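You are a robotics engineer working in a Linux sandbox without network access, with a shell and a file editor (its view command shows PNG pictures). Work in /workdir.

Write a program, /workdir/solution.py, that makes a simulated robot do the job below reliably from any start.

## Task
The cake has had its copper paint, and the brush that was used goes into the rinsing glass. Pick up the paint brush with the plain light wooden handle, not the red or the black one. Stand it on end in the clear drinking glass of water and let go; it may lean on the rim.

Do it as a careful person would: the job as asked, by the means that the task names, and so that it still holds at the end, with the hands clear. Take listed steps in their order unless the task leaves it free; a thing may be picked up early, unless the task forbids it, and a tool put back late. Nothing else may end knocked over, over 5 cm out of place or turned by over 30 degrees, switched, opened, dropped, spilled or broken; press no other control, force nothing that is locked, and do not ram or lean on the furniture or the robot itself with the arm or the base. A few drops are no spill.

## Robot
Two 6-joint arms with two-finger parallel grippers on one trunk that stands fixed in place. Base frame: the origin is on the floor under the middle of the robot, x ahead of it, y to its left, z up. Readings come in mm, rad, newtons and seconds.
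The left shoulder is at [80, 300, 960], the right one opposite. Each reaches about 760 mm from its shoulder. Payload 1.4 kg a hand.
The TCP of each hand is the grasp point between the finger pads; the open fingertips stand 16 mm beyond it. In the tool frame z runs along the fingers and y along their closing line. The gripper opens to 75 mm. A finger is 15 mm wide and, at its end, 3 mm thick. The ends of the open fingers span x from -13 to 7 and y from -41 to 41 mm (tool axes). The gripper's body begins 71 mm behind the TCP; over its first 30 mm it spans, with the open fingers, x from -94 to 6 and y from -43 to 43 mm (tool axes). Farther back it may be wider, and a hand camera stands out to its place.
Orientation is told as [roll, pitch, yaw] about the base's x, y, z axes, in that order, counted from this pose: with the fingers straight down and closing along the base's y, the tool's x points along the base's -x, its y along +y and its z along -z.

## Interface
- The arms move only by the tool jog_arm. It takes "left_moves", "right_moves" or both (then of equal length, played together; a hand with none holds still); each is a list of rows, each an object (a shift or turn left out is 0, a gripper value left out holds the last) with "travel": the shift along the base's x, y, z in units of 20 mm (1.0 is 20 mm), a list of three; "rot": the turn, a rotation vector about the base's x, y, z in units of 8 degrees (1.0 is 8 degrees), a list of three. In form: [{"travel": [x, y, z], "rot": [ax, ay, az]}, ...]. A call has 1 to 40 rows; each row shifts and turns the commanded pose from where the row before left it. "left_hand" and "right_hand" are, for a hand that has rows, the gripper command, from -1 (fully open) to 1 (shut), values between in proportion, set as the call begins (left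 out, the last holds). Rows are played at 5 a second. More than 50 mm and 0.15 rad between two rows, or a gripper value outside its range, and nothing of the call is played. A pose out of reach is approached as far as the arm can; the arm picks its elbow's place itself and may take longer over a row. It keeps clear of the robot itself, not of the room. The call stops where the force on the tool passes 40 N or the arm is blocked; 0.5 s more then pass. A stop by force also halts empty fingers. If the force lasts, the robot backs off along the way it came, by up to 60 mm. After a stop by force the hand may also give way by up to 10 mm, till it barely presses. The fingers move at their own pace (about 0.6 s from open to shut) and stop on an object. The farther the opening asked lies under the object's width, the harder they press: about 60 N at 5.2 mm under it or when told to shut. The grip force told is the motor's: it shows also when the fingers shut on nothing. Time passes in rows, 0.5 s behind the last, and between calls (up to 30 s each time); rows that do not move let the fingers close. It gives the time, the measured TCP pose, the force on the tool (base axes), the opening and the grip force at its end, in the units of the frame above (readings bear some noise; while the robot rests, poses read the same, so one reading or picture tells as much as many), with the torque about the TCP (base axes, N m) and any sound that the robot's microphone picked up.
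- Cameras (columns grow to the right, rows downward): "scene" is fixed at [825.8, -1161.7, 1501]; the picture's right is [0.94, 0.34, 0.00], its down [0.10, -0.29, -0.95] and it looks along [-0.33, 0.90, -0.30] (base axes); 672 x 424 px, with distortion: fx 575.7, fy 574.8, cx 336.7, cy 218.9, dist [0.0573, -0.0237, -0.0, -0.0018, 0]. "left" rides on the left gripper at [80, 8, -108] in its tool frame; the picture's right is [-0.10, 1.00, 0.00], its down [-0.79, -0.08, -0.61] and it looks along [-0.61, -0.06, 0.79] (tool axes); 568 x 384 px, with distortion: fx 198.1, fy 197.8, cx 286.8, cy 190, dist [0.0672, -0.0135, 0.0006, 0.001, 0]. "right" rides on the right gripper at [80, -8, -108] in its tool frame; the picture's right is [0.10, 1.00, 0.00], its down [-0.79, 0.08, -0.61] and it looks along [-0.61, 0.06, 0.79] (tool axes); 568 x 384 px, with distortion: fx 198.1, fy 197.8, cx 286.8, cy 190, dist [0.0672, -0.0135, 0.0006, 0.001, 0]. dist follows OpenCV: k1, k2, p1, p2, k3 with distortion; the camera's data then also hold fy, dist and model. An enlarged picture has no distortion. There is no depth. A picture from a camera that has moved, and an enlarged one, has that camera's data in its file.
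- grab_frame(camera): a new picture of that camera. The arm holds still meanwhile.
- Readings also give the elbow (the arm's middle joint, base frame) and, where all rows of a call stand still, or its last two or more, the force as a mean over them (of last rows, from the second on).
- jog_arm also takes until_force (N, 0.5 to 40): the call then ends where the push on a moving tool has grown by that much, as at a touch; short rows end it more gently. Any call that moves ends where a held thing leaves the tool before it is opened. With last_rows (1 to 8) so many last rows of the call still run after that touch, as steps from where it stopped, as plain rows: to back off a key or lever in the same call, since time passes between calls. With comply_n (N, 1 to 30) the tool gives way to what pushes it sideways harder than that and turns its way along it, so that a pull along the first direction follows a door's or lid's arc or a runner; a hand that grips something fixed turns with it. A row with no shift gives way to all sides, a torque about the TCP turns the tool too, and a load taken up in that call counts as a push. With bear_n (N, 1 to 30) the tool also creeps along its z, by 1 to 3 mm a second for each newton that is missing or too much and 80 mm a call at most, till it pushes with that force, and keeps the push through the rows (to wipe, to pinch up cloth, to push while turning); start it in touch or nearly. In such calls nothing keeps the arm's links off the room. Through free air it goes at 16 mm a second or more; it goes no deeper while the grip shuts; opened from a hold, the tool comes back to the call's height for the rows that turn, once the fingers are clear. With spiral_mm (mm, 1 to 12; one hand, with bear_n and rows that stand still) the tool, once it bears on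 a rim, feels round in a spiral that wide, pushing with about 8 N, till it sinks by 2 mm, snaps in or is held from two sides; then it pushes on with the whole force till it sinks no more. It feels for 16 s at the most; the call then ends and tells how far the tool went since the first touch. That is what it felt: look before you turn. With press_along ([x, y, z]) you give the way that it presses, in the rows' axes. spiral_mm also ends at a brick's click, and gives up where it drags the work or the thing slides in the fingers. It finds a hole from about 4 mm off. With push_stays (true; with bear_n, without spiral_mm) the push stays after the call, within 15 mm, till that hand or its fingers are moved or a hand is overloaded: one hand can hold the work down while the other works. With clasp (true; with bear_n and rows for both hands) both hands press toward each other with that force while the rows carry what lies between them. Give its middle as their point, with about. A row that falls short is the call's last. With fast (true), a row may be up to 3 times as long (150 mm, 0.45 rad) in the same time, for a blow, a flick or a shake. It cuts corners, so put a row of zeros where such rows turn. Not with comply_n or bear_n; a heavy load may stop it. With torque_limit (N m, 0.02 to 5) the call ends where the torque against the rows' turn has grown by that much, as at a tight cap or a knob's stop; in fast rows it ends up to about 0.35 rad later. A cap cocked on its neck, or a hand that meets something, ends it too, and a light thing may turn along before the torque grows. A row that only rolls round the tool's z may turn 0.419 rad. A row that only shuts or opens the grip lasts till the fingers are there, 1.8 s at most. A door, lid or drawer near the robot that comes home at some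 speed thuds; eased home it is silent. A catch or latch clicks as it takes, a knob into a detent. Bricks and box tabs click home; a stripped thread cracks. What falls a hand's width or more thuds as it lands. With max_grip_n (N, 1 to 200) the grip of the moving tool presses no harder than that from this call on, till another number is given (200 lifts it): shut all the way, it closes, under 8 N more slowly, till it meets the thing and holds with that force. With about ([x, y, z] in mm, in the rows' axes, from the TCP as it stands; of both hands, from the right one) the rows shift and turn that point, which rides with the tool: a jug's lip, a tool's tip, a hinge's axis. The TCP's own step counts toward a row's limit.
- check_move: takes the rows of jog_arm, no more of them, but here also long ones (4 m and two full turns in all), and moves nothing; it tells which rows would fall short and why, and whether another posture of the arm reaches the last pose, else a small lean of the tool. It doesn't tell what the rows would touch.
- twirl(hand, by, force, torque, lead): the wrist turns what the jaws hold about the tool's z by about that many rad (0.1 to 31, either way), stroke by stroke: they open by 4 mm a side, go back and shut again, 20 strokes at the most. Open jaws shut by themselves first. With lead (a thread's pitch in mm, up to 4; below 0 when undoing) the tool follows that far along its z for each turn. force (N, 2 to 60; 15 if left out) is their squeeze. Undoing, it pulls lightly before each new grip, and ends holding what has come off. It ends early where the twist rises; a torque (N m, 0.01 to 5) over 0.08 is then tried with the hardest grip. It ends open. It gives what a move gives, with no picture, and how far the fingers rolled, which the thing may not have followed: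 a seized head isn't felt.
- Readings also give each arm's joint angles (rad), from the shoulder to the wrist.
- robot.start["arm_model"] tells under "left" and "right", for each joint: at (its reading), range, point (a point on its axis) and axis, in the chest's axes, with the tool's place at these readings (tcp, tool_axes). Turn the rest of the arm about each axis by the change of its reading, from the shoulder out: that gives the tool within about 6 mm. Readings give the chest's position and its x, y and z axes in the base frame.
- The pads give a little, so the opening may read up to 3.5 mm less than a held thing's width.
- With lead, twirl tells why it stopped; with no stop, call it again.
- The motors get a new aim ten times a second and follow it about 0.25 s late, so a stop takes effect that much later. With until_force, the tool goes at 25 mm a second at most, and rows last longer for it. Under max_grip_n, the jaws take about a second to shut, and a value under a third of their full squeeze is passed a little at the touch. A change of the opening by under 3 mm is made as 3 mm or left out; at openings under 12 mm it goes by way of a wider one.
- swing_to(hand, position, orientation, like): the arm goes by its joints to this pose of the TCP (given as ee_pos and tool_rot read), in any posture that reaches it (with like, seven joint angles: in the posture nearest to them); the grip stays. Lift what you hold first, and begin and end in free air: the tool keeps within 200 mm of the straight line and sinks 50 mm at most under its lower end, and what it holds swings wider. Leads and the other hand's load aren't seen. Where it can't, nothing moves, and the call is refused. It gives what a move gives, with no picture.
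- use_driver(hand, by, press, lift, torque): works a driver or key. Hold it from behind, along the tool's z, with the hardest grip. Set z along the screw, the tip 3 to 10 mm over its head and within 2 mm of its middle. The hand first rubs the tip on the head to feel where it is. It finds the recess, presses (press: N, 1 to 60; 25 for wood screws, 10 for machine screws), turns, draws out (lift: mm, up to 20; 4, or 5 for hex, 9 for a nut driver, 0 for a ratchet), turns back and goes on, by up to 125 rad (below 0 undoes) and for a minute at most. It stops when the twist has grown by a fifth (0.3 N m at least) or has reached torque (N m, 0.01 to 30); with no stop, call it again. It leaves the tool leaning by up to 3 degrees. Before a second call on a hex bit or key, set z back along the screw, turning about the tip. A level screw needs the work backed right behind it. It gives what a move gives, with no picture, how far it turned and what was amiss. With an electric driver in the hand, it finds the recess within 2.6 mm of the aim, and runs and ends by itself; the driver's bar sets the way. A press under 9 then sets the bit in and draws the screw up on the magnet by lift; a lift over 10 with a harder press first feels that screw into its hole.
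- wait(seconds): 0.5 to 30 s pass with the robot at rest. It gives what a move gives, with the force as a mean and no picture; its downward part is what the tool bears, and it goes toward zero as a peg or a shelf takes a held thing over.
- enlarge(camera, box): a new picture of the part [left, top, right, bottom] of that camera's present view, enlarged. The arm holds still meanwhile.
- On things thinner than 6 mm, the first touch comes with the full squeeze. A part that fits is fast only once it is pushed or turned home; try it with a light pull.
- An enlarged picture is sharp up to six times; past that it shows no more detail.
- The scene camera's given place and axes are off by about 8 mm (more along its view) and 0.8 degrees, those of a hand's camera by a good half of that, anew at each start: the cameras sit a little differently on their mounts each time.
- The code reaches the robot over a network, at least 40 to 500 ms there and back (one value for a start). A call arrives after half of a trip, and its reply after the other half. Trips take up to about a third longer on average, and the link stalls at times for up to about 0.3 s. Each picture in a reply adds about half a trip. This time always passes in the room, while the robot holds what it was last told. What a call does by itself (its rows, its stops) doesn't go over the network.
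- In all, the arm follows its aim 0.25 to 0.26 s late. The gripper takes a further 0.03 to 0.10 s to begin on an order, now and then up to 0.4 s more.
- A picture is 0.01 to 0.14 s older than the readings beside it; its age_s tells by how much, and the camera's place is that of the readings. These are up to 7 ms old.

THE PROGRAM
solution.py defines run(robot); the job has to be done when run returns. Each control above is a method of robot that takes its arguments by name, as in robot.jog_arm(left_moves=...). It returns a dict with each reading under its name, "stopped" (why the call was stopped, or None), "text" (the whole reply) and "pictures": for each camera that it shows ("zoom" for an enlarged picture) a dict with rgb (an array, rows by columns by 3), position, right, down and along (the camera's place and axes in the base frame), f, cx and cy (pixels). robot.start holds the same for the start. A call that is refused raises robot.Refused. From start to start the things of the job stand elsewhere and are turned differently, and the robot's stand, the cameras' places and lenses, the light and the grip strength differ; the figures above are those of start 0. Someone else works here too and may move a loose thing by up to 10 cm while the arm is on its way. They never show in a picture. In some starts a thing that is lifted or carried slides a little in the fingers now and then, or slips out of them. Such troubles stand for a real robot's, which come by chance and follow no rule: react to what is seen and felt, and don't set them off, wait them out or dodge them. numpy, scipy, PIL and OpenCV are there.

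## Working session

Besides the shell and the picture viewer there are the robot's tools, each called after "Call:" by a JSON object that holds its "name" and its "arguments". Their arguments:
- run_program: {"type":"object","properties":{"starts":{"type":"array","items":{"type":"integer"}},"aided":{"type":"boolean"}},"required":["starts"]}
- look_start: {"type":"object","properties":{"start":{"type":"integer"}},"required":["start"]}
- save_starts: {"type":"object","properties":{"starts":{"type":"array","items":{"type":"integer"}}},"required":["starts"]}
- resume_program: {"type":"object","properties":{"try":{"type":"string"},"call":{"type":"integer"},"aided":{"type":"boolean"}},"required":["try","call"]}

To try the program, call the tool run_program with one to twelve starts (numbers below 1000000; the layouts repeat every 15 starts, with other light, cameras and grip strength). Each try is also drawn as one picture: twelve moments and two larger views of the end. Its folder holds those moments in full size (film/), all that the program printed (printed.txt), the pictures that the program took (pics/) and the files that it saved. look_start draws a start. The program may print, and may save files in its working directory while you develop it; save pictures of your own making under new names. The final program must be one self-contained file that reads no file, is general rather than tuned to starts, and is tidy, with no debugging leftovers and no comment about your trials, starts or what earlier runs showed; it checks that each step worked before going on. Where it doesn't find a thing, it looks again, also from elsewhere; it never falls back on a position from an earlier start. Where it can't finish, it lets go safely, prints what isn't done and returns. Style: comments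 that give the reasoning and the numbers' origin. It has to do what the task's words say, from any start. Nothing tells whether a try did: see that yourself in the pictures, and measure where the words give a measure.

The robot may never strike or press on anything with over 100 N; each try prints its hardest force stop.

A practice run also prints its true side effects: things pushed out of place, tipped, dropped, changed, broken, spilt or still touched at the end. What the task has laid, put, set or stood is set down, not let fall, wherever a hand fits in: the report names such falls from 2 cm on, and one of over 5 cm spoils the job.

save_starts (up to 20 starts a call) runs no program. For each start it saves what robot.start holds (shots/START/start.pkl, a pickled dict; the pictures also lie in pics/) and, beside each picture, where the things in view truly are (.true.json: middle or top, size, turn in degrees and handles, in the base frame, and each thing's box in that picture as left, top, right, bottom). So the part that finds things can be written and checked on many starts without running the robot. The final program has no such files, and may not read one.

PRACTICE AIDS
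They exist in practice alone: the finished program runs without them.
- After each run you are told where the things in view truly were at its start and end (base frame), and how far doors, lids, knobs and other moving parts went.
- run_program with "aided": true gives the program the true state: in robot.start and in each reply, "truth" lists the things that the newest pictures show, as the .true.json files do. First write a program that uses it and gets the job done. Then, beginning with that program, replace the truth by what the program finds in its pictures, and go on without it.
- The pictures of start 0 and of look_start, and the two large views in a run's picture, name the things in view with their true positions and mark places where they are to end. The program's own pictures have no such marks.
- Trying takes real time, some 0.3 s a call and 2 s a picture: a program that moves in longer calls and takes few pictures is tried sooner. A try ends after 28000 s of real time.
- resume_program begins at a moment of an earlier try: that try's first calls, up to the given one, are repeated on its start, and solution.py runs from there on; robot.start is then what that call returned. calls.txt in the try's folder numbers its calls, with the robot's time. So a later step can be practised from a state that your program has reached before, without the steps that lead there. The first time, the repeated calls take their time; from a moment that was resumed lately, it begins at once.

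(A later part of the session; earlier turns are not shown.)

```bash
cd /workdir && cat build.sh && wc -l src/*.py && cat src/head.py src/kin.py src/cam.py src/plan.py
```

```text
cd /workdir/src
if [ "$1" = dev ]; then cat head.py kin.py cam.py plan.py glass.py brush.py eyes.py arm.py job.py dev_log.py > ../solution.py
else cat head.py kin.py cam.py plan.py glass.py brush.py eyes.py arm.py job.py | grep -v '^ *INFO(' > ../solution.py; fi
python3 -m py_compile ../solution.py && wc -l ../solution.py
   74 src/arm.py
  142 src/brush.py
   83 src/cam.py
   65 src/dev_log.py
   23 src/dev_scramble.py
   54 src/dev_truth.py
   54 src/exp1.py
   97 src/exp2.py
  145 src/eyes.py
   83 src/glass.py
   23 src/head.py
  275 src/job.py
  108 src/kin.py
  247 src/plan.py
 1473 total
from collections import namedtuple
from itertools import product

import cv2
import numpy as np
from scipy.ndimage import uniform_filter1d
from scipy.optimize import least_squares
from scipy.spatial.transform import Rotation as Rot

# Sizes of the room's things, in mm.
COUNTER = 914.0          # a standard 36 inch worktop; the fingertips feel for it before a grip
GLASS_R = 40.0           # the tumbler's outer radius at the rim
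RIM = COUNTER + 92.0
LIP_R = 39.3             # the middle of the dark line that the rim makes
WATER, WATER_R = COUNTER + 52.5, 35.0   # the water's surface
GLASS_FLOOR = COUNTER + 10.0
BRUSH_R = 4.0
BRUSH_LEN = 172.0        # bristle tip to the end of the handle
BRISTLE_END, COLLAR = 20.0, 47.0   # from the tip to the two ends of the ferrule
LYING = COUNTER + BRUSH_R

UP = np.array([0.0, 0.0, 1.0])
FINGERS_DOWN = np.diag([-1.0, 1.0, -1.0])   # tool axes at roll = pitch = yaw = 0


# ---------------------------------------------------------------- geometry

def unit(v):
    v = np.asarray(v, float)
    return v / np.linalg.norm(v, axis=-1, keepdims=True)


def level(heading):
    """The level unit vector of a heading in degrees."""
    return np.array([np.cos(np.radians(heading)), np.sin(np.radians(heading)), 0.0])


def bearing(v):
    return np.degrees(np.arctan2(v[1], v[0]))


def turn(axis, degrees):
    """Rotation matrix about a unit axis; a stack of them for an array of angles."""
    return Rot.from_rotvec(np.multiply.outer(np.radians(degrees), np.asarray(axis, float))).as_matrix()


def rotvec(matrix):
    return Rot.from_matrix(matrix).as_rotvec()


def tool_axes(heading, pitch):
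    """Fingers down, then raised by pitch toward the heading (degrees)."""
    return turn(UP, heading) @ turn((0, 1, 0), -pitch) @ FINGERS_DOWN


def between(a, b, part):
    """The pose that lies this part of the way from pose a to pose b."""
    rot = Rot.from_rotvec(part * rotvec(b[1] @ a[1].T)).as_matrix() @ a[1]
    return a[0] + part * (b[0] - a[0]), rot


def spread(places, target):
    """The widest angle (degrees) at which the sight lines from these places cross."""
    rays = unit(np.reshape(places, (-1, 3)) - target)
    return np.degrees(np.arccos(np.abs(rays @ rays.T).min(initial=1.0).clip(0.0, 1.0)))


class Chain:
    """One arm's kinematics, from robot.start["arm_model"].

    The arm is a turntable, three parallel hinges and a wrist whose two axes cross,
    so each pose has one elbow-up posture, and that comes in closed form.
    """

    def __init__(self, start, hand):
        model = start["arm_model"][hand]
        origin = np.array(start["chest position"], float)
        chest = np.array(start["chest axes"], float).T
        self.used = [i for i, axis in enumerate(model["axis"]) if np.linalg.norm(axis) > 0.5]
        self.low, self.high = np.array(model["range"])[self.used].T
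        self.at = np.array(model["at"])[self.used]
        self.points = origin + np.array(model["point"])[self.used] @ chest.T
        self.axes = unit(np.array(model["axis"])[self.used] @ chest.T)
        self.tcp = origin + chest @ model["tcp"]
        self.tool = Rot.from_matrix(chest @ np.array(model["tool_axes"]).T).as_matrix()

        self.base = self.points[0]
        wrist = self.points[5] + self.axes[5] * ((self.points[4] - self.points[5]) @ self.axes[5])
        self.wrist = self.tool.T @ (wrist - self.tcp)
        out = level(bearing(wrist - self.base))
        # In the arm's upright plane a point is written as reach + i * height.
        flat = [complex((p - self.base) @ out, (p - self.base)[2]) for p in (*self.points[1:4], wrist)]
        self.shoulder, self.links = flat[0], np.diff(flat)
        side = np.cross(UP, out)
        self.signs = np.sign([self.axes[0] @ UP, *(self.axes[1:4] @ side),
                              np.cross(self.axes[4], self.tool[:, 2]) @ side,
                              self.axes[5] @ self.tool[:, 2]])
        self.zero = self.at - self.signs * self.angles(self.tcp, self.tool)

    def angles(self, pos, rot):
        """The six joints' geometric angles for poses (stacks allowed); NaN beyond the reach."""
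        x, z = rot[..., 0], rot[..., 2]
        wrist = pos + rot @ self.wrist - self.base
        out = unit(wrist * (1.0, 1.0, 0.0))
        side = np.cross(UP, out)
        upper, fore, last = np.abs(self.links)
        pitch = np.arctan2(z[..., 2], np.sum(z * out, -1))
        span = np.sum(wrist * out, -1) + 1j * wrist[..., 2] - last * np.exp(1j * pitch) - self.shoulder
        with np.errstate(invalid="ignore"):
            bend = np.arccos((np.abs(span) ** 2 - upper ** 2 - fore ** 2) / (2 * upper * fore))
        lift = np.angle(span) + np.arctan2(fore * np.sin(bend), upper + fore * np.cos(bend))
        belly = unit(np.cross(side, z))   # where the tool's x points with the wrist unrolled
        roll = np.arctan2(np.sum(np.cross(belly, x) * z, -1), np.sum(belly * x, -1))
        return np.stack([np.arctan2(out[..., 1], out[..., 0]), -lift, bend, lift - bend - pitch,
                         np.arcsin(np.clip(np.sum(z * side, -1), -1, 1)), roll], -1)

    def inverse(self, pos, rot):
        return self.zero + self.signs * self.angles(pos, rot)

    def margin(self, pos, rot):
        """Distance (rad) of the poses from the nearest joint limit; below 0 when out of reach."""
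        q = self.inverse(pos, rot)
        return np.nan_to_num(np.minimum(q - self.low, self.high - q).min(-1), nan=-9.0)

    def forward(self, q):
        """TCP and tool axes for a stack of postures."""
        pos, rot = self.tcp, self.tool
        for point, axis, angle in zip(self.points[::-1], self.axes[::-1], (q - self.at).T[::-1]):
            step = turn(axis, np.degrees(angle))
            pos, rot = point + np.einsum("...ij,...j->...i", step, pos - point), step @ rot
        return pos, rot


# ---------------------------------------------------------------- pictures

class View:
    """A picture with its camera's pose and lens; whole is the view that it was enlarged from."""

    def __init__(self, picture, camera, whole=None):
        self.camera = camera
        rgb = np.asarray(picture["rgb"], np.float32)
        self.size = np.array(rgb.shape[1::-1])
        self.position = np.array(picture["position"], float)
        axes = np.array([picture["right"], picture["down"], picture["along"]], float).T
        self.axes = Rot.from_matrix(axes).as_matrix()
        self.f = np.array([picture["f"], picture.get("fy") or picture["f"]], float)
        self.centre = np.array([picture["cx"], picture["cy"]], float)
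        dist = picture.get("dist")
        self.dist = np.zeros(5) if dist is None else np.array(dist, float)
        # How far the true pose may be from the given one (mm, degrees), by the data sheet:
        # about 8 mm and 0.8 degrees in all for the scene, 2 to 6 degrees for a hand.
        self.doubt = np.repeat((6.0, 0.6) if camera == "scene" else (7.0, 2.5), 3)

        # Ratios of the colour channels don't change with the light. The room is mostly white
        # and grey, so the brighter half of the whole picture gives the camera's cast.
        logs = np.log(cv2.GaussianBlur(rgb, (0, 0), 0.7) + 10.0)
        self.light = logs.mean(2)
        ratios = logs[..., :2] - logs[..., 1:]
        self.cast = whole.cast if whole else np.median(ratios[self.light >= np.median(self.light)], 0)
        self.red, self.yellow = (ratios[..., i] - self.cast[i] for i in (0, 1))
        # The robot's black parts have under a third of the counter's light.
        self.dark = whole.dark if whole else np.percentile(self.light, 85) - 1.1

    def project(self, points, fix=None):
        """Pixels of base-frame points, far outside the picture for those behind the lens.

        fix corrects the camera's pose: a shift in mm and a rotation vector in degrees.
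        """
        position, axes = self.position, self.axes
        if fix is not None:
            position, axes = position + fix[:3], turn(fix[3:], 1.0) @ axes
        local = (np.asarray(points, float) - position) @ axes
        depth = np.maximum(local[..., 2], 1e-3)
        x, y = local[..., 0] / depth, local[..., 1] / depth
        r2 = np.minimum(x * x + y * y, 4.0)   # the lens polynomial folds back beyond the corners
        k1, k2, p1, p2, k3 = self.dist
        gain = 1.0 + r2 * (k1 + r2 * (k2 + r2 * k3))
        u = x * gain + 2 * p1 * x * y + p2 * (r2 + 2 * x * x)
        v = y * gain + 2 * p2 * x * y + p1 * (r2 + 2 * y * y)
        pixels = np.stack([u, v], -1) * self.f + self.centre
        return np.where(local[..., 2:] > 10.0, np.clip(pixels, -9999.0, 9999.0), -9999.0)

    def scale(self, point):
        """Pixels a millimetre at a point."""
        return self.f[0] / np.linalg.norm(point - self.position)

    def shows(self, pixels):
        return np.all((pixels >= 1.0) & (pixels <= self.size - 2.0), -1)

    def box(self, points, pad):
        """The part of the picture that holds the points with pad mm round them, or None."""
        points = np.asarray(points, float)
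        pad += 2.5 * np.radians(self.doubt[3]) * np.linalg.norm(points[0] - self.position)
        pixels = self.project(points)
        reach = pad * self.f[0] / np.maximum((points - self.position) @ self.axes[:, 2:], 50.0)
        low = np.maximum((pixels - reach).min(0), 0.0)
        high = np.minimum((pixels + reach).max(0), self.size)
        return [int(v) for v in (*low, *high)] if (high - low).min() > 20 else None


def sample(image, pixels):
    """The image's values at a two-dimensional array of pixels."""
    return cv2.remap(image, pixels.astype(np.float32), None, cv2.INTER_LINEAR,
                     borderMode=cv2.BORDER_REPLICATE)


def smooth(image, sigma):
    return cv2.GaussianBlur(image, (0, 0), max(sigma, 0.1))


def sheet(origin, along, across, reach, width, step=1.0):
    """A grid of points round the origin: rows run along, columns across, step mm apart."""
    a, b = (np.arange(-round(half / step), round(half / step) + 1) * step for half in (reach, width))
    return origin + a[:, None, None] * along + b[None, :, None] * across


# ---------------------------------------------------------------- planning

# A brush is its bristle tip and the unit vector from there up the handle.
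Brush = namedtuple("Brush", "tip axis")
# A grip: the TCP's pose, its distance from the tip, and whether it can stand the brush up.
Grasp = namedtuple("Grasp", "cost arm pos rot station direct")

PINCH = np.array([-3.0, 0.0, 11.0])   # tool frame: mid-finger, a handle's radius from the tips
CAMERA = np.array([80.0, 0.0, -108.0])
PICK_OPENING = 32.0                   # leaves 12 mm a side round the handle
HOVER = 45.0                          # the close look is taken from this far back along the fingers
LEAN = 24.0                           # degrees; brings the handle within about 12 mm of the rim
ENTRY = RIM + 25.0                    # height of the bristle tip before it goes in


def brush_points(brush, count=12):
    return brush.tip + np.outer(np.linspace(0.0, BRUSH_LEN, count), brush.axis)


def into_tool(brush, pos, rot):
    return Brush(rot.T @ (brush.tip - pos), rot.T @ brush.axis)


def from_tool(held, pos, rot):
    return Brush(pos + rot @ held.tip, rot @ held.axis)


def hand_outline(opening):
    """Points round the fingers, the body, the motor and the camera (tool frame)."""
    half = opening / 2
    # Cross-sections as z, least x, most x, half width: the data sheet's spans, and the
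    # fingers' taper as the cameras show it.
    cuts = np.array([(16, -13, 7, half + 3), (-10, -25, 7, half + 10), (-40, -60, 7, half + 26),
                     (-70, -94, 7, max(half + 30, 55)), (-100, -94, 7, 55), (-140, -75, -11, 32)])
    points = [(x, y, z) for x in (72, 104) for y in (-22, 0, 22) for z in (-102, -134)]
    for z in (16, 3, -10, -25, -40, -55, -70, -100, -140):
        back, front, wide = (np.interp(-z, -cuts[:, 0], cuts[:, i]) for i in (1, 2, 3))
        points += [(x, y, z) for x in np.linspace(back, front, 3) for y in (-wide, 0, wide)]
    return np.array(points, float)


def placed(points, pos, rot):
    """Tool-frame points in the base frame, for one pose or a stack of them."""
    return pos[..., None, :] + np.einsum("...ij,kj->...ki", rot, points)


def gap_to(points, obstacles):
    """Least distance of the points from upright cylinders given as (x, y, radius, top)."""
    gaps = []
    for x, y, radius, top in obstacles:
        aside = np.hypot(points[..., 0] - x, points[..., 1] - y) - radius
        above = points[..., 2] - top
        gaps.append(np.where(above > 0, np.hypot(np.maximum(aside, 0), above), aside).min(-1))
    return np.min(gaps, 0)


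def shortfall(value, wanted, scale):
    """A cost that is zero once the value is as large as wanted."""
    return (np.maximum(wanted - value, 0.0) / scale) ** 2


def by_cost(option):
    return option[0]


def tip_in_glass(glass, axis, z):
    """Where the tip belongs at height z: it enters in the middle, and at the floor the handle
    is 12 mm short of the rim, so that it has only a little way to tip over when let go."""
    slope = np.hypot(*axis[:2]) / axis[2]
    foot = GLASS_R - BRUSH_R - 12.0 - slope * (RIM - GLASS_FLOOR)
    return np.r_[glass[:2], z] + level(bearing(axis)) * np.interp(z, (GLASS_FLOOR, RIM), (foot, 0.0))


def plan_stand(arm, held, glass, leans=(LEAN,)):
    """Cost and tool axes for standing the held brush in the glass; (inf, None) if out of reach.

    The fingers point away from the arm's base, with the camera under them. The brush had
    best lean away from the hand, which can then draw back without meeting it; a glass at
    the end of the reach calls for another side.
    """
    heading = bearing(glass - arm.chain.base)
    across = unit(np.cross(held.axis, np.cross((0.0, 1.0, 0.0), held.axis)))
    inside = np.c_[held.axis, across, np.cross(held.axis, across)]
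    outline = hand_outline(PICK_OPENING)
    best = (np.inf, None)
    for lean, toward, swerve in product(leans, range(-135, 181, 45), (0, -15, 15)):
        axis = np.cos(np.radians(lean)) * UP + np.sin(np.radians(lean)) * level(heading + toward)
        side = unit(np.cross(axis, np.cross(level(heading + swerve + 90), axis)))
        rot = np.c_[axis, side, np.cross(axis, side)] @ inside.T
        stops = np.array([tip_in_glass(glass, axis, z) for z in (ENTRY, GLASS_FLOOR)]) - rot @ held.tip
        margin = arm.chain.margin(stops + 12.0 * level(heading), np.array([rot, rot])).min()
        hand = placed(outline, stops[1], rot)
        gap = min(gap_to(hand, [(*glass[:2], GLASS_R, RIM)]), hand[:, 2].min() - COUNTER)
        if margin > 0.05 and gap > 10.0:
            cost = (shortfall(gap, 35.0, 12.0) + shortfall(margin, 0.4, 0.4) + 0.5 * abs(toward) / 180
                    + (swerve / 30) ** 2 + ((lean - LEAN) / 10.0) ** 2 + shortfall(-abs(heading), -35.0, 15.0))
            best = min(best, (cost, rot), key=by_cost)
    return best


def grasp_options(arm, brush, obstacles, slants, rolls, stations, flip):
    """Reachable grips across the handle as (cost, pos, rot, slant, station).

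    Straight down the hand reaches only 430 mm, so it may slant along the handle and roll
    round it. Roll is the worse: it lifts one fingertip off the counter.
    """
    x = brush.axis * (1.0 if flip else -1.0)
    upright = np.c_[x, np.cross(-UP, x), -UP]
    slant, roll, station = (g.ravel() for g in np.meshgrid(slants, rolls, stations))
    rot = turn(x, roll) @ turn(upright[:, 1], slant) @ upright
    pos = brush.tip + np.outer(station, brush.axis) - rot @ PINCH
    margin = np.minimum(arm.chain.margin(pos + 12.0 * UP, rot),
                        arm.chain.margin(pos - HOVER * rot[:, :, 2], rot))
    keep = margin > 0.06
    slant, roll, station, rot, pos, margin = (a[keep] for a in (slant, roll, station, rot, pos, margin))
    hand = placed(hand_outline(PICK_OPENING), pos, rot)
    gap = gap_to(hand, obstacles)
    body = hand[:, hand_outline(PICK_OPENING)[:, 2] < -30, 2].min(-1) - COUNTER
    cost = ((roll / 10.0) ** 2 + (slant / 25.0) ** 2 + shortfall(margin, 0.25, 0.15)
            + shortfall(gap, 30.0, 10.0) + shortfall(body, 30.0, 10.0))
    for old in arm.tried:   # a grip that has to be repeated is varied, by some 10 mm or 10 degrees
        apart = np.linalg.norm(pos - old.pos, axis=-1) + 100.0 * np.linalg.norm((rot - old.rot)[..., 2], axis=-1)
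        cost += 1.0 * np.exp(-(apart / 20.0) ** 2)
    return [option for option, fits in zip(zip(cost, pos, rot, slant, station), (gap > 5) & (body > 12))
            if fits]


def direct_grasp(arms, brush, glass, obstacles, stand_costs, coarse=False):
    """The best grip from which the brush can be stood up, or None.

    The bristles must point to the camera's side of the hand, which is the lower side once
    the fingers are level, and the grip must be 116 mm or more from the tip to stay over the rim.
    """
    best = None
    for arm in arms:
        grid = ((-20, -10, 0, 10, 20), (0,), (138,)) if coarse else (range(-20, 26, 5), range(-25, 26, 5), (116, 127, 138))
        for cost, pos, rot, slant, station in grasp_options(arm, brush, obstacles, *grid, flip=False):
            cost += ((138 - station) / 25.0) ** 2
            if best is None or cost < best.cost:
                key = (arm.hand, slant, station)
                if key not in stand_costs:
                    stand_costs[key] = plan_stand(arm, into_tool(brush, pos, rot), glass)[0]
                cost += stand_costs[key]
                if cost < (best.cost if best else np.inf):
                    best = Grasp(cost, arm, pos, rot, station, True)
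    return best


def plan_grasps(arms, brush, glass, obstacles, detour):
    """The best grip of each kind, cheapest first; a set-down and second grip count as detour."""
    grasps = [direct_grasp(arms, brush, glass, obstacles, {})]
    for arm, flip in product(arms, (False, True)):
        options = grasp_options(arm, brush, obstacles, range(-40, 31, 5), range(-35, 36, 5), range(60, 151, 15), flip)
        grasps.append(min((Grasp(cost + detour + ((station - 95) / 50.0) ** 2, arm, pos, rot, station, False)
                           for cost, pos, rot, _, station in options), key=by_cost, default=None))
    return sorted(filter(None, grasps), key=by_cost)


def plan_set_down(arms, grasp, brush, glass, obstacles, room):
    """A pose that lays the gripped brush where a direct grip is easy, or None.

    room(points) tells how far the points are from anything but bare counter.
    """
    held = into_tool(brush, grasp.pos, grasp.rot)
    middle = brush.tip + BRUSH_LEN / 2 * brush.axis
    outline = hand_outline(PICK_OPENING)
    stand_costs, best = {}, (np.inf, None)
    moves = product(range(-160, 161, 20), range(-260, 261, 20), range(-150, 151, 15))
    for effort, dx, dy, angle in sorted((np.hypot(dx, dy) / 120 + abs(angle) / 120, dx, dy, angle)
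                                        for dx, dy, angle in moves):
        if effort > best[0]:
            break
        spin = turn(UP, angle)
        pos, rot = middle + (dx, dy, 0.0) + spin @ (grasp.pos - middle), spin @ grasp.rot
        if grasp.arm.chain.margin(pos - HOVER * rot[:, 2], rot) < 0.08 or grasp.arm.chain.margin(pos, rot) < 0.08:
            continue
        laid = from_tool(held, pos, rot)
        gap = min(room(brush_points(laid)), gap_to(brush_points(laid), obstacles) - 20.0,
                  gap_to(placed(outline, pos, rot), obstacles))
        again = gap > 25.0 and direct_grasp(arms, laid, glass, obstacles, stand_costs, coarse=True)
        if again:
            cost = effort + again.cost + shortfall(gap, 50.0, 25.0)
            best = min(best, (cost, (pos, rot)), key=by_cost)
    return best[1]


def plan_perch(arm, glass, crowd, taken):
    """A pose in which the free hand's camera has the glass and the air above it, or None.

    It looks down steeply, so that bare counter is behind the rim, and from well aside of the
    places taken before. crowd holds points that the other hand will occupy.
    """
    target = glass + 45.0 * UP
    best = (np.inf, None)
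    for aside, dip, roll in product(range(20, 91, 10), (22, 28, 34), range(-120, 121, 30)):
        # The fingers fill one half of the picture. The other half's middle lies 14 degrees
        # off the fingers' direction; the wrist rolls round that line as its limits demand.
        sight = tool_axes(-arm.side * aside, 90.0 - dip)
        rot = sight @ turn(UP, roll) @ turn((0, 1, 0), 14.0)
        eye = target - 420.0 * sight[:, 2]
        pos = eye - rot @ CAMERA
        margin = arm.chain.margin(pos, rot)
        fresh = min(spread([eye, place], glass) for place in taken)
        if margin > 0.08 and fresh > 12.0:
            gap = np.linalg.norm(placed(hand_outline(0.0), pos, rot)[:, None] - crowd, axis=-1).min()
            cost = (shortfall(fresh, 45.0, 15.0) + shortfall(gap, 140.0, 30.0) + shortfall(margin, 0.25, 0.2)
                    + ((aside - 55) / 30) ** 2 + ((dip - 30) / 8) ** 2 + (roll / 150) ** 2
                    + shortfall(-eye[0], -480.0, 40.0))   # tall things stand at the counter's back
            if gap > 80.0:
                best = min(best, (cost, (pos, rot)), key=by_cost)
    return best[1]


def plan_route(arm, goal, obstacles, held=None):
    """Poses from where the arm is to the goal, by its joints, clear of obstacles and counter.

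    The variants arch the path by drawing the shoulder back, and swing early or late.
    """
    chain = arm.chain
    if chain.margin(*goal) < -0.03:
        raise Setback(f"the {arm.hand} arm can't reach {np.round(goal[0])}")
    start = chain.inverse(arm.pos, arm.rot) if chain.margin(arm.pos, arm.rot) > -0.1 else arm.q
    end = chain.inverse(*goal)
    points = hand_outline(PICK_OPENING)
    if held:
        points = np.vstack([points, brush_points(held)])
    t = np.linspace(0.0, 1.0, 25)[:, None]
    best = (np.inf, None)
    for arch, swing, roll in product((0.0, 0.12, 0.25, 0.4), (1.0, 0.5, 2.0), (1.0, 0.5, 2.0)):
        timing = np.array([swing, 1.0, 1.0, 1.0, roll, roll])
        pace = np.where(timing < 1, 1 - (1 - t) ** (1 / timing), t ** timing)
        q = start + (end - start) * pace
        q[:, 1] -= chain.signs[1] * arch * np.sin(np.pi * t[:, 0])
        pos, rot = chain.forward(np.clip(q, chain.low, chain.high))
        swept = placed(points, pos, rot)
        gap, height = gap_to(swept, obstacles), swept[..., 2].min(-1) - COUNTER
        cost = (shortfall(gap.min(), min(45.0, gap[0], gap[-1]), 8.0) + 3.0 * arch
                + shortfall(height.min(), min(30.0, height[0], height[-1]), 4.0)
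                + 0.2 * (swing != 1) + 0.2 * (roll != 1))
        if held:   # stay over the counter, so that a brush that slips out doesn't reach the floor
            ahead = swept[:, -12:, 0].mean(-1)
            cost += shortfall(ahead.min(), min(ahead[0], ahead[-1]), 25.0)
        if cost < best[0]:
            best = (cost, list(zip(pos[1:-1], rot[1:-1])) + [goal])
    return best[1]
```

```bash
cd /workdir && cat src/glass.py src/brush.py
```

```text
# ---------------------------------------------------------------- finding the glass

def sight_angles(points):
    """Azimuth and elevation (rad) of points given relative to the camera."""
    return np.stack([np.arctan2(points[..., 1], points[..., 0]),
                     np.arctan2(points[..., 2], np.hypot(points[..., 0], points[..., 1]))], -1)


def sight_line(azimuth, elevation):
    return np.stack(np.broadcast_arrays(np.cos(azimuth) * np.cos(elevation),
                                        np.sin(azimuth) * np.cos(elevation), np.sin(elevation)), -1)


def glass_outline(distance, eye_height, roll):
    """The rim and the water's edge of a glass this far off, for a camera rolled by so many degrees.

    Each comes as sight angles from the rim's middle, with the outward normals.
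    """
    middle = sight_angles(np.array([distance, 0.0, RIM - eye_height]))
    squeeze = np.array([np.cos(middle[1]), 1.0])   # an azimuth's arc shrinks off the horizon
    loops = []
    for radius, z, count in ((LIP_R, RIM, 28), (WATER_R, WATER, 20)):
        a = np.linspace(0.0, 2 * np.pi, count, endpoint=False)
        ring = np.c_[distance + radius * np.cos(a), radius * np.sin(a), np.full(count, z - eye_height)]
        loop = ((sight_angles(ring) - middle) * squeeze) @ turn(UP, roll)[:2, :2]
        normal = unit((np.roll(loop, -1, 0) - np.roll(loop, 1, 0))[:, ::-1] * (1.0, -1.0))
        normal *= np.sign(np.sum(normal * (loop - loop.mean(0))))
        loops += [loop / squeeze, normal / squeeze]
    return loops


def within(value, full, last):
    """1 from full on, below 0 for the wrong sign, and falling again beyond last."""
    return np.clip(np.minimum(value / full, 3.0 - 2.0 * value / last), -0.5, 1.0)


def match_glass(view, centre, reach, rolls=(0.0,)):
    """The best match of the glass within reach mm of centre, as (score up to 1, its rim's middle).

    Clear glass shows as a thin dark rim, and below it the water's surface, darker than its
    surroundings and slightly teal. In a panorama about the upright these look the same at every
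    azimuth, so one template serves for each distance. It may sit as much too high or too low
    as the camera may be tilted.
    """
    offset = np.r_[centre[:2], RIM] - view.position
    middle, span = np.hypot(*offset[:2]), np.linalg.norm(offset)
    slack = np.radians(3.0 * view.doubt[3])
    cell = max(0.9 / span, 0.7 / view.f[0])    # rad; a millimetre where the pixels allow it
    gap = max(2.8 / span, 1.8 / view.f[0])     # rad; just clear of a line's blur
    near, far = max(middle - reach, 0.45 * middle), middle + reach
    border = 70.0 / near
    half = np.arcsin(min(reach / middle, 0.9)) + slack + border
    azimuths = np.arctan2(offset[1], offset[0]) + np.arange(-half, half, cell)
    elevations = np.arange(np.arctan2(offset[2], near) - slack - border,
                           np.arctan2(offset[2], far) + slack + border, cell)
    lines = sight_line(azimuths[None, :], elevations[:, None])
    pixels = view.project(view.position + span * lines)
    light = sample(smooth(view.light, 0.5 * cell * view.f[0]), pixels)
    tint = sample(smooth(-view.red - view.yellow / 2, cell * view.f[0]), pixels)
    clear = view.shows(pixels) & (light > view.dark)

    best = (0.0, centre)
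    for distance, roll in product(np.exp(np.arange(np.log(near), np.log(far), 0.03)), rolls):
        rim, off_rim, water, off_water = glass_outline(distance, view.position[2], roll)
        elevation = np.arctan2(offset[2], distance)
        top, bottom = (int((elevation + side * slack - elevations[0]) / cell) for side in (-1, 1))
        left, right = int(border / cell), len(azimuths) - int(border / cell)

        def at(image, probes):
            return np.array([image[top + j:bottom + j, left + i:right + i]
                             for i, j in np.round(probes / cell).astype(int)])

        line = np.minimum(at(light, rim + gap * off_rim), at(light, rim - gap * off_rim)) - at(light, rim)
        step = at(light, water + 0.7 * gap * off_water) - at(light, water - 0.7 * gap * off_water)
        teal = at(tint, water - gap * off_water) - at(tint, water + 1.5 * gap * off_water)
        score = (0.5 * np.clip(line / 0.06, -0.3, 1.0).mean(0) + 0.25 * within(step, 0.05, 0.4).mean(0)
                 + 0.25 * within(teal, 0.04, 0.17).mean(0)) * at(clear, water - gap * off_water).mean(0)
        j, i = np.unravel_index(score.argmax(), score.shape)
        if score[j, i] > best[0]:
            best = (score[j, i], view.position + np.hypot(distance, offset[2]) * lines[top + j, left + i])
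    return best


# ---------------------------------------------------------------- finding the brush

# A point of the brush as one camera has it: mm from the tip, a point on the sight line,
# and whether a landmark there pins it lengthwise.
Mark = namedtuple("Mark", "station point pinned")


def warmth(view):
    """About 0.25 on light wood, more on copper; near 0 on red, black, green, steel and white."""
    return np.maximum(np.minimum(1.5 * view.red, view.yellow), 0.0)


def streaks(view, centre):
    """A picture that is 1 on what is wood-coloured and as thin as a handle would be at centre."""
    warm = warmth(view)
    size = 2 * int(np.clip(9.0 * view.scale(centre), 4, 30)) + 1
    thin = cv2.morphologyEx(warm, cv2.MORPH_TOPHAT, np.ones((size, size), np.uint8))
    thin = 2.0 * thin - warm   # leaves out the grain of a wooden floor
    return np.clip(np.minimum(thin / 0.08, 4.0 - warm / 0.1), 0.0, 1.0)


def lying_guesses(view, centre, reach):
    """The three best streaks on the counter, as brushes either way round."""
    step = 3.0
    points = sheet(np.r_[centre[:2], LYING], level(0), level(90), reach, reach, step)
    pixels = view.project(points)
    streak = sample(streaks(view, centre), pixels) * view.shows(pixels)
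    headings = np.arange(0, 180, 4)
    layers = []
    for heading in headings:
        kernel = np.zeros((41, 41), np.float32)
        end = np.round(level(heading)[1::-1] * 55.0 / step * 16).astype(int)   # the wood's length
        cv2.line(kernel, (320 - end).tolist(), (320 + end).tolist(), 1.0, shift=4)
        layers.append(cv2.filter2D(streak, -1, kernel / kernel.sum(), borderType=cv2.BORDER_CONSTANT))
    # A streak fits one heading far better than the others; the smear of a tall thing doesn't.
    score, guesses = np.max(layers, 0) - np.mean(layers, 0), []
    while len(guesses) < 3 and score.max() > 0.2:
        i, j = np.unravel_index(score.argmax(), score.shape)
        axis = level(headings[np.argmax([layer[i, j] for layer in layers])])
        guesses.append(Brush(points[i, j] - BRUSH_LEN / 2 * axis, axis))
        score[np.linalg.norm(points - points[i, j], axis=-1) < 90.0] = 0.0
    return guesses


def ridge(strip):
    """How far a band as wide as the handle stands above both its sides; strips run down the rows."""
    band = uniform_filter1d(strip, 5, axis=1)
    return band - np.maximum(np.roll(band, 10, 1), np.roll(band, -10, 1))


def warm_line(view, warm, guess, shift, swing):
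    """A strip of points, 25 mm wide, along the strongest warm line near the guess.

    It lies in the plane through the guess that best faces the camera.
    """
    middle = guess.tip + BRUSH_LEN / 2 * guess.axis
    across = unit(np.cross(guess.axis, middle - view.position))
    best = (-1.0, None)
    for angle in np.radians(np.arange(-swing, swing + 0.1, 1.0)):
        c, s = np.cos(angle), np.sin(angle)
        points = sheet(middle, c * guess.axis + s * across, c * across - s * guess.axis,
                       0.7 * BRUSH_LEN + shift, shift + 12)
        pixels = view.project(points)
        line = np.maximum(ridge(sample(warm, pixels)), 0.0) * view.shows(pixels)
        score = uniform_filter1d(line / (line + 0.25), int(BRUSH_LEN), axis=0, mode="constant").max(0)[12:-12]
        if score.max() > best[0]:
            best = (score.max(), points[:, score.argmax():score.argmax() + 25])
    return best[1]


def trace_brush(view, guess, shift, swing, stranger=False):
    """Marks of the brush within shift mm and swing degrees of the guess, or None.

    Its bands tell where it lies along the line: copper bristles, a bare ferrule, then wood.
    A stranger may lie either way round, and has to show all three.
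    """
    warm = smooth(warmth(view), 0.6 * view.scale(guess.tip))
    strip = warm_line(view, warm, guess, shift, swing)
    pixels = view.project(strip)
    wood, red = (ridge(sample(image, pixels))[:, 12] for image in (warm, np.maximum(view.red, 0.0)))
    seen = view.shows(pixels[:, 12]) & ((sample(view.light, pixels)[:, 12] > view.dark) | (wood > 0.1))
    tone = min(np.sort(wood * seen)[-25], 0.22)
    if tone < 0.1:
        return None
    wood = np.clip(wood / tone, 0.0, 1.0) - 0.45
    copper = np.clip(red / tone - 1.0, -0.3, 0.7)   # the paint is over twice as red as the wood

    # Try every place and foreshortening; what the fingers hide counts neither way.
    sums = np.c_[np.zeros(3), np.cumsum([wood * seen, copper * seen, seen], 1)]
    start, scale = np.meshgrid(np.arange(-60.0, len(wood) + 60.0), np.exp(np.arange(-0.7, 0.55, 0.015)))
    if stranger:
        start, scale = np.vstack([start, start]), np.vstack([scale, -scale])

    def band(first, last):
        """The sums of wood, copper and visible length between two stations."""
        a, b = (np.array([np.interp(start + scale * station, np.arange(len(row)), row) for row in sums])
                for station in (first, last))
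        return (b - a) * np.sign(scale)

    bristles, handle = band(0.0, BRISTLE_END), band(COLLAR, BRUSH_LEN)
    fit = bristles[0] + bristles[1] + handle[0] - 15.0 * np.log(np.abs(scale)) ** 2
    start, scale = start.flat[fit.argmax()], scale.flat[fit.argmax()]
    bristles, ferrule, handle = (band(*ends) / abs(scale) for ends in
                                 ((0.0, BRISTLE_END), (BRISTLE_END, COLLAR), (COLLAR, BRUSH_LEN)))
    INFO(tone=tone, scale=scale, bristles=bristles, ferrule=ferrule, handle=handle)
    if handle[2] < 25.0 or handle[0] < (0.25 if stranger else 0.12) * handle[2] or ferrule[0] > 3.0:
        return None
    if stranger and (bristles[1] < 2.0 or handle[2] < 60.0 or handle[1] > 0.2 * handle[2]):
        return None
    step = strip[1, 12] - strip[0, 12]
    return [Mark(station, strip[0, 12] + (start + scale * station - 0.5) * step,
                 band(station - 6.0, station + 6.0)[2] > 11.0 * abs(scale))
            for station in (0.0, COLLAR, BRUSH_LEN)]


def on_counter(view, marks, guess=None):
    """The lying brush that one camera's marks stand for; if none is pinned, it is abreast of the guess."""
    rays = np.array([mark.point - view.position for mark in marks])
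    points = view.position + rays * (LYING - view.position[2]) / rays[:, 2:]
    axis = unit(points[-1] - points[0])
    tips = [point - mark.station * axis for point, mark in zip(points, marks) if mark.pinned]
    if tips:
        return Brush(np.mean(tips, 0), axis)
    return Brush(points[0] + axis * ((guess.tip - points[0]) @ axis if guess else 0.0), axis)


def stance_fits(view, rim):
    """For each way that the brush can stand in the glass, the part of its dry handle that shows.

    The tip is anywhere on the glass's floor and the handle leans on the rim. What is under
    water is bent by it and is left out.
    """
    spin = turn(UP, np.arange(0.0, 360.0, 5.0))[:, None]
    feet = np.array([(x, y, GLASS_FLOOR - RIM) for x in (-30, -20, -10, 0) for y in (-20, -10, 0, 10, 20)])
    axes = unit((GLASS_R - BRUSH_R, 0.0, 0.0) - feet)
    handles = feet[:, None] + np.linspace(70.0, BRUSH_LEN - 4.0, 25)[:, None] * axes[:, None]
    pixels = view.project(rim + (handles @ spin).reshape(-1, 25, 3))
    size = 2 * int(3.0 * view.scale(rim)) + 1   # allows for the camera's roll
    return (sample(cv2.dilate(streaks(view, rim), np.ones((size, size), np.uint8)), pixels)
            * view.shows(pixels)).mean(1)
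```

```bash
cd /workdir && cat src/eyes.py src/arm.py
```

```text
# ---------------------------------------------------------------- putting views together

# What one camera saw: a point on the sight line through the rim's middle, and the brush's marks.
Sighting = namedtuple("Sighting", "view rim marks")
Scene = namedtuple("Scene", "glass brush fixes")


def locate(sightings, glass, brush, lying=False, pinch=None):
    """Fit glass, brush and the cameras' errors to the sightings; None if they disagree.

    A camera's error shifts glass and brush alike in its picture, so the one's place against the
    other comes out to a few millimetres. pinch is a point that the brush passes through.
    """
    def misses(x):
        centre, tip, axis = np.r_[x[:2], RIM], x[2:5], unit(x[5:8])
        out = [(x[:2] - glass[:2]) / 200.0, (tip - brush.tip) / 100.0, (x[5:8] - brush.axis) / 0.6]
        if lying:
            out.append([tip[2] - LYING, axis[2] * BRUSH_LEN])
        if pinch is not None:
            out.append(np.cross(pinch - tip, axis) / 6.0)
        for (view, rim, marks), fix in zip(sightings, x[8:].reshape(-1, 6)):
            out.append(fix / view.doubt)
            eye, spin = view.position + fix[:3], turn(fix[3:], 1.0)
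            if rim is not None:
                out.append(np.cross(spin @ unit(rim - view.position), centre - eye) / 1.5)
            for mark in marks or ():
                ray = spin @ unit(mark.point - view.position)
                aside = unit(np.cross(ray, axis))
                miss = tip + mark.station * axis - eye
                out.append([miss @ aside / 1.2, miss @ np.cross(aside, ray) / (2.5 if mark.pinned else 25.0)])
        return np.concatenate(out)

    first = np.r_[glass[:2], brush.tip, brush.axis, np.zeros(6 * len(sightings))]
    fit = least_squares(misses, first, x_scale="jac", max_nfev=60)
    INFO(chi=2 * fit.cost, fixes=fit.x[8:])
    if 2 * fit.cost > 25.0 + 8.0 * len(sightings):   # several times what chance would leave
        return None
    return Scene(np.r_[fit.x[:2], RIM], Brush(fit.x[2:5], unit(fit.x[5:8])), fit.x[8:].reshape(-1, 6))


def bare_counter(sightings, scene):
    """A function that tells how far some points are from anything but bare counter.

    Each view counts what is dark or coloured as taken, the drop beyond the edge included.
    The middle one of their answers is used, since an arm may hide a part from one of them.
    """
    middle = scene.brush.tip + BRUSH_LEN / 2 * scene.brush.axis
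    step, reach = 4.0, 360.0
    points = sheet(np.r_[middle[:2], COUNTER], level(0), level(90), reach, reach, step)
    from_brush = np.linalg.norm(points[:, :, None] - brush_points(scene.brush, 20), axis=-1).min(-1)
    maps = []
    for sighting, fix in zip(sightings, scene.fixes):
        view = sighting.view
        pixels = view.project(points, fix)
        light, red, yellow = (sample(image, pixels) for image in (view.light, view.red, view.yellow))
        plain = np.percentile(light[from_brush < 100.0], 60)
        bare = view.shows(pixels) & (light > plain - 0.3) & (np.abs(red) < 0.08) & (np.abs(yellow) < 0.12)
        bare = np.pad(bare | (from_brush < 24.0), 1).astype(np.uint8)
        maps.append(step * cv2.distanceTransform(bare, cv2.DIST_L2, 3)[1:-1, 1:-1])
    distance = np.sort(maps, 0)[len(maps) // 2]

    def room(places):
        cells = np.clip(np.round((places - points[0, 0])[:, :2] / step).astype(int), 0, len(distance) - 1)
        return distance[cells[:, 0], cells[:, 1]].min()

    INFO(room=distance, maps=maps, corner=points[0, 0])
    return room


class Eyes:
    """Takes the pictures: the whole view first, then enlarged parts for a sharp look."""

    WORKSPACE = (np.array([580.0, 0.0, COUNTER]), 400.0)   # middle and reach of the arms' counter

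    def __init__(self, robot):
        self.robot = robot

    def grab(self, camera):
        return View(self.robot.grab_frame(camera=camera)["pictures"][camera], camera)

    def zoom(self, view, points, pad):
        box = view.box(points, pad)
        if box is None:
            return view
        return View(self.robot.enlarge(camera=view.camera, box=box)["pictures"]["zoom"], view.camera, view)

    def rim(self, view, expected):
        """The rim's middle as this camera has it, or None; it may have been moved."""
        for reach in (30.0, 150.0) if expected is not None else (self.WORKSPACE[1],):
            centre = self.WORKSPACE[0] if expected is None else expected
            if reach > 30.0:
                centre = match_glass(view, centre, reach)[1]
            close = self.zoom(view, [centre, centre - 45.0 * UP], 55.0)
            score, rim = match_glass(close, centre, 45.0, view.doubt[3] * np.array([-1.3, 0.0, 1.3]))
            if score > 0.55:   # a bowl or a plate reaches 0.4
                return rim
        return None

    def lying(self, view, expected):
        """Marks of the wooden brush on the counter, or None."""
        region = self.WORKSPACE if expected is None else (expected.tip + BRUSH_LEN / 2 * expected.axis, 170.0)
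        for guess in lying_guesses(view, *region):
            marks = trace_brush(self.zoom(view, brush_points(guess, 2), 20.0), guess, 45.0, 12.0, stranger=True)
            if marks:
                return marks
        return None

    def survey(self, cameras, glass):
        """Sightings of the glass and the lying brush, with first guesses of where they are."""
        sightings, brush = [], None
        for camera in cameras:
            view = self.grab(camera)
            rim, marks = self.rim(view, glass), self.lying(view, brush)
            glass = rim if glass is None else glass
            brush = on_counter(view, marks) if brush is None and marks else brush
            sightings.append(Sighting(view, rim, marks))
        return sightings, glass, brush

    def carried(self, view, glass, brush):
        """A sighting of the glass together with the held brush, or None."""
        rim = self.rim(view, glass)
        if rim is None:
            return None
        marks = trace_brush(self.zoom(view, brush_points(brush, 2), 45.0), brush, 60.0, 32.0)
        return Sighting(view, rim, marks) if marks and any(mark.pinned for mark in marks) else None

    def stances(self, view, glass):
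        """How well this camera sees the brush in each stance in the glass, or None."""
        rim = self.rim(view, glass)
        if rim is None:
            return None
        # One camera gives the rim's direction well, but not its distance.
        rim = view.position + unit(rim - view.position) * np.linalg.norm(glass - view.position)
        return stance_fits(self.zoom(view, [rim + 15.0 * UP], 85.0), rim)

    def below(self, hand, brush):
        """The lying brush as the hovering hand's own camera has it, or None.

        That camera shares the hand's errors, so this is the place to send the hand to.
        """
        view = self.grab(hand)
        marks = trace_brush(view, brush, 40.0, 16.0)
        return on_counter(view, marks, brush) if marks else None


# ---------------------------------------------------------------- moving

class Setback(Exception):
    """A step didn't work; the hands are freed and the job starts over with a new look."""


class Arm:
    """Moves to absolute poses on top of jog_arm.

    Each move is counted from the measured pose. The soft joints trail their command by about
    as much after it as before, so this takes out their sag, and errors don't add up.
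    """

    def __init__(self, robot, hand):
        self.robot, self.hand = robot, hand
        self.side = 1.0 if hand == "left" else -1.0
        self.chain = Chain(robot.start, hand)
        self.post = None   # the lookout at which it stands, or "perch" beside the glass
        self.tried = []    # the grips that it has set out for
        self.read(robot.start)

    def read(self, reply):
        key = self.hand + "_"
        self.pos = np.array(reply[key + "ee_pos"], float)
        self.rot = Rot.from_euler("xyz", reply[key + "tool_rot"]).as_matrix() @ FINGERS_DOWN
        self.q = np.array(reply[key + "joint angles"], float)[self.chain.used]
        self.elbow = np.array(reply[key + "elbow"], float)
        self.opening = float(reply[key + "opening"])
        self.force = np.array(reply[key + "contact_force"], float)

    def play(self, poses, opening=None):
        """Send the poses as rows; opening in mm, 0 to squeeze."""
        poses = [(self.pos, self.rot)] + poses
        rows = [{"travel": ((b[0] - a[0]) / 20.0).tolist(),
                 "rot": (rotvec(b[1] @ a[1].T) / np.radians(8.0)).tolist()} for a, b in zip(poses, poses[1:])]
        for first in range(0, len(rows), 40):
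            order = {self.hand + "_moves": rows[first:first + 40]}
            if opening is not None:
                order[self.hand + "_hand"] = float(1.0 - 2.0 * opening / 75.0)
            reply = self.robot.jog_arm(**order)
            self.read(reply)
            if reply["stopped"]:
                raise Setback(reply["stopped"])

    def follow(self, path, speed, opening=None):
        """Run through closely spaced poses at up to speed mm a row, easing in and out."""
        path = [(self.pos, self.rot)] + path
        # A turn counts as the arc of a point 220 mm out, the length of the hand.
        steps = [max(np.linalg.norm(b[0] - a[0]), 220.0 * np.linalg.norm(rotvec(b[1] @ a[1].T)), 1e-6)
                 for a, b in zip(path, path[1:])]
        marks = np.r_[0.0, np.cumsum(steps)]
        count = int(np.ceil(marks[-1] / speed)) + 2
        pace = np.minimum(np.minimum(np.arange(1, count + 1), np.arange(count, 0, -1)), 2.0)
        poses = []
        for mark in np.cumsum(pace) / pace.sum() * marks[-1]:
            i = min(max(np.searchsorted(marks, mark), 1), len(steps))
            poses.append(between(path[i - 1], path[i], (mark - marks[i - 1]) / steps[i - 1]))
        self.post = None
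        self.play(poses, opening)

    def go(self, pos, rot=None, speed=12.0):
        self.follow([(pos, self.rot if rot is None else rot)], speed)

    def shift(self, step, speed=12.0):
        self.go(self.pos + step, None, speed)

    def rest(self):
        """Take fresh readings."""
        self.play([(self.pos, self.rot)])

    def grip(self, opening):
        self.play([(self.pos, self.rot)] * 4, opening)
```

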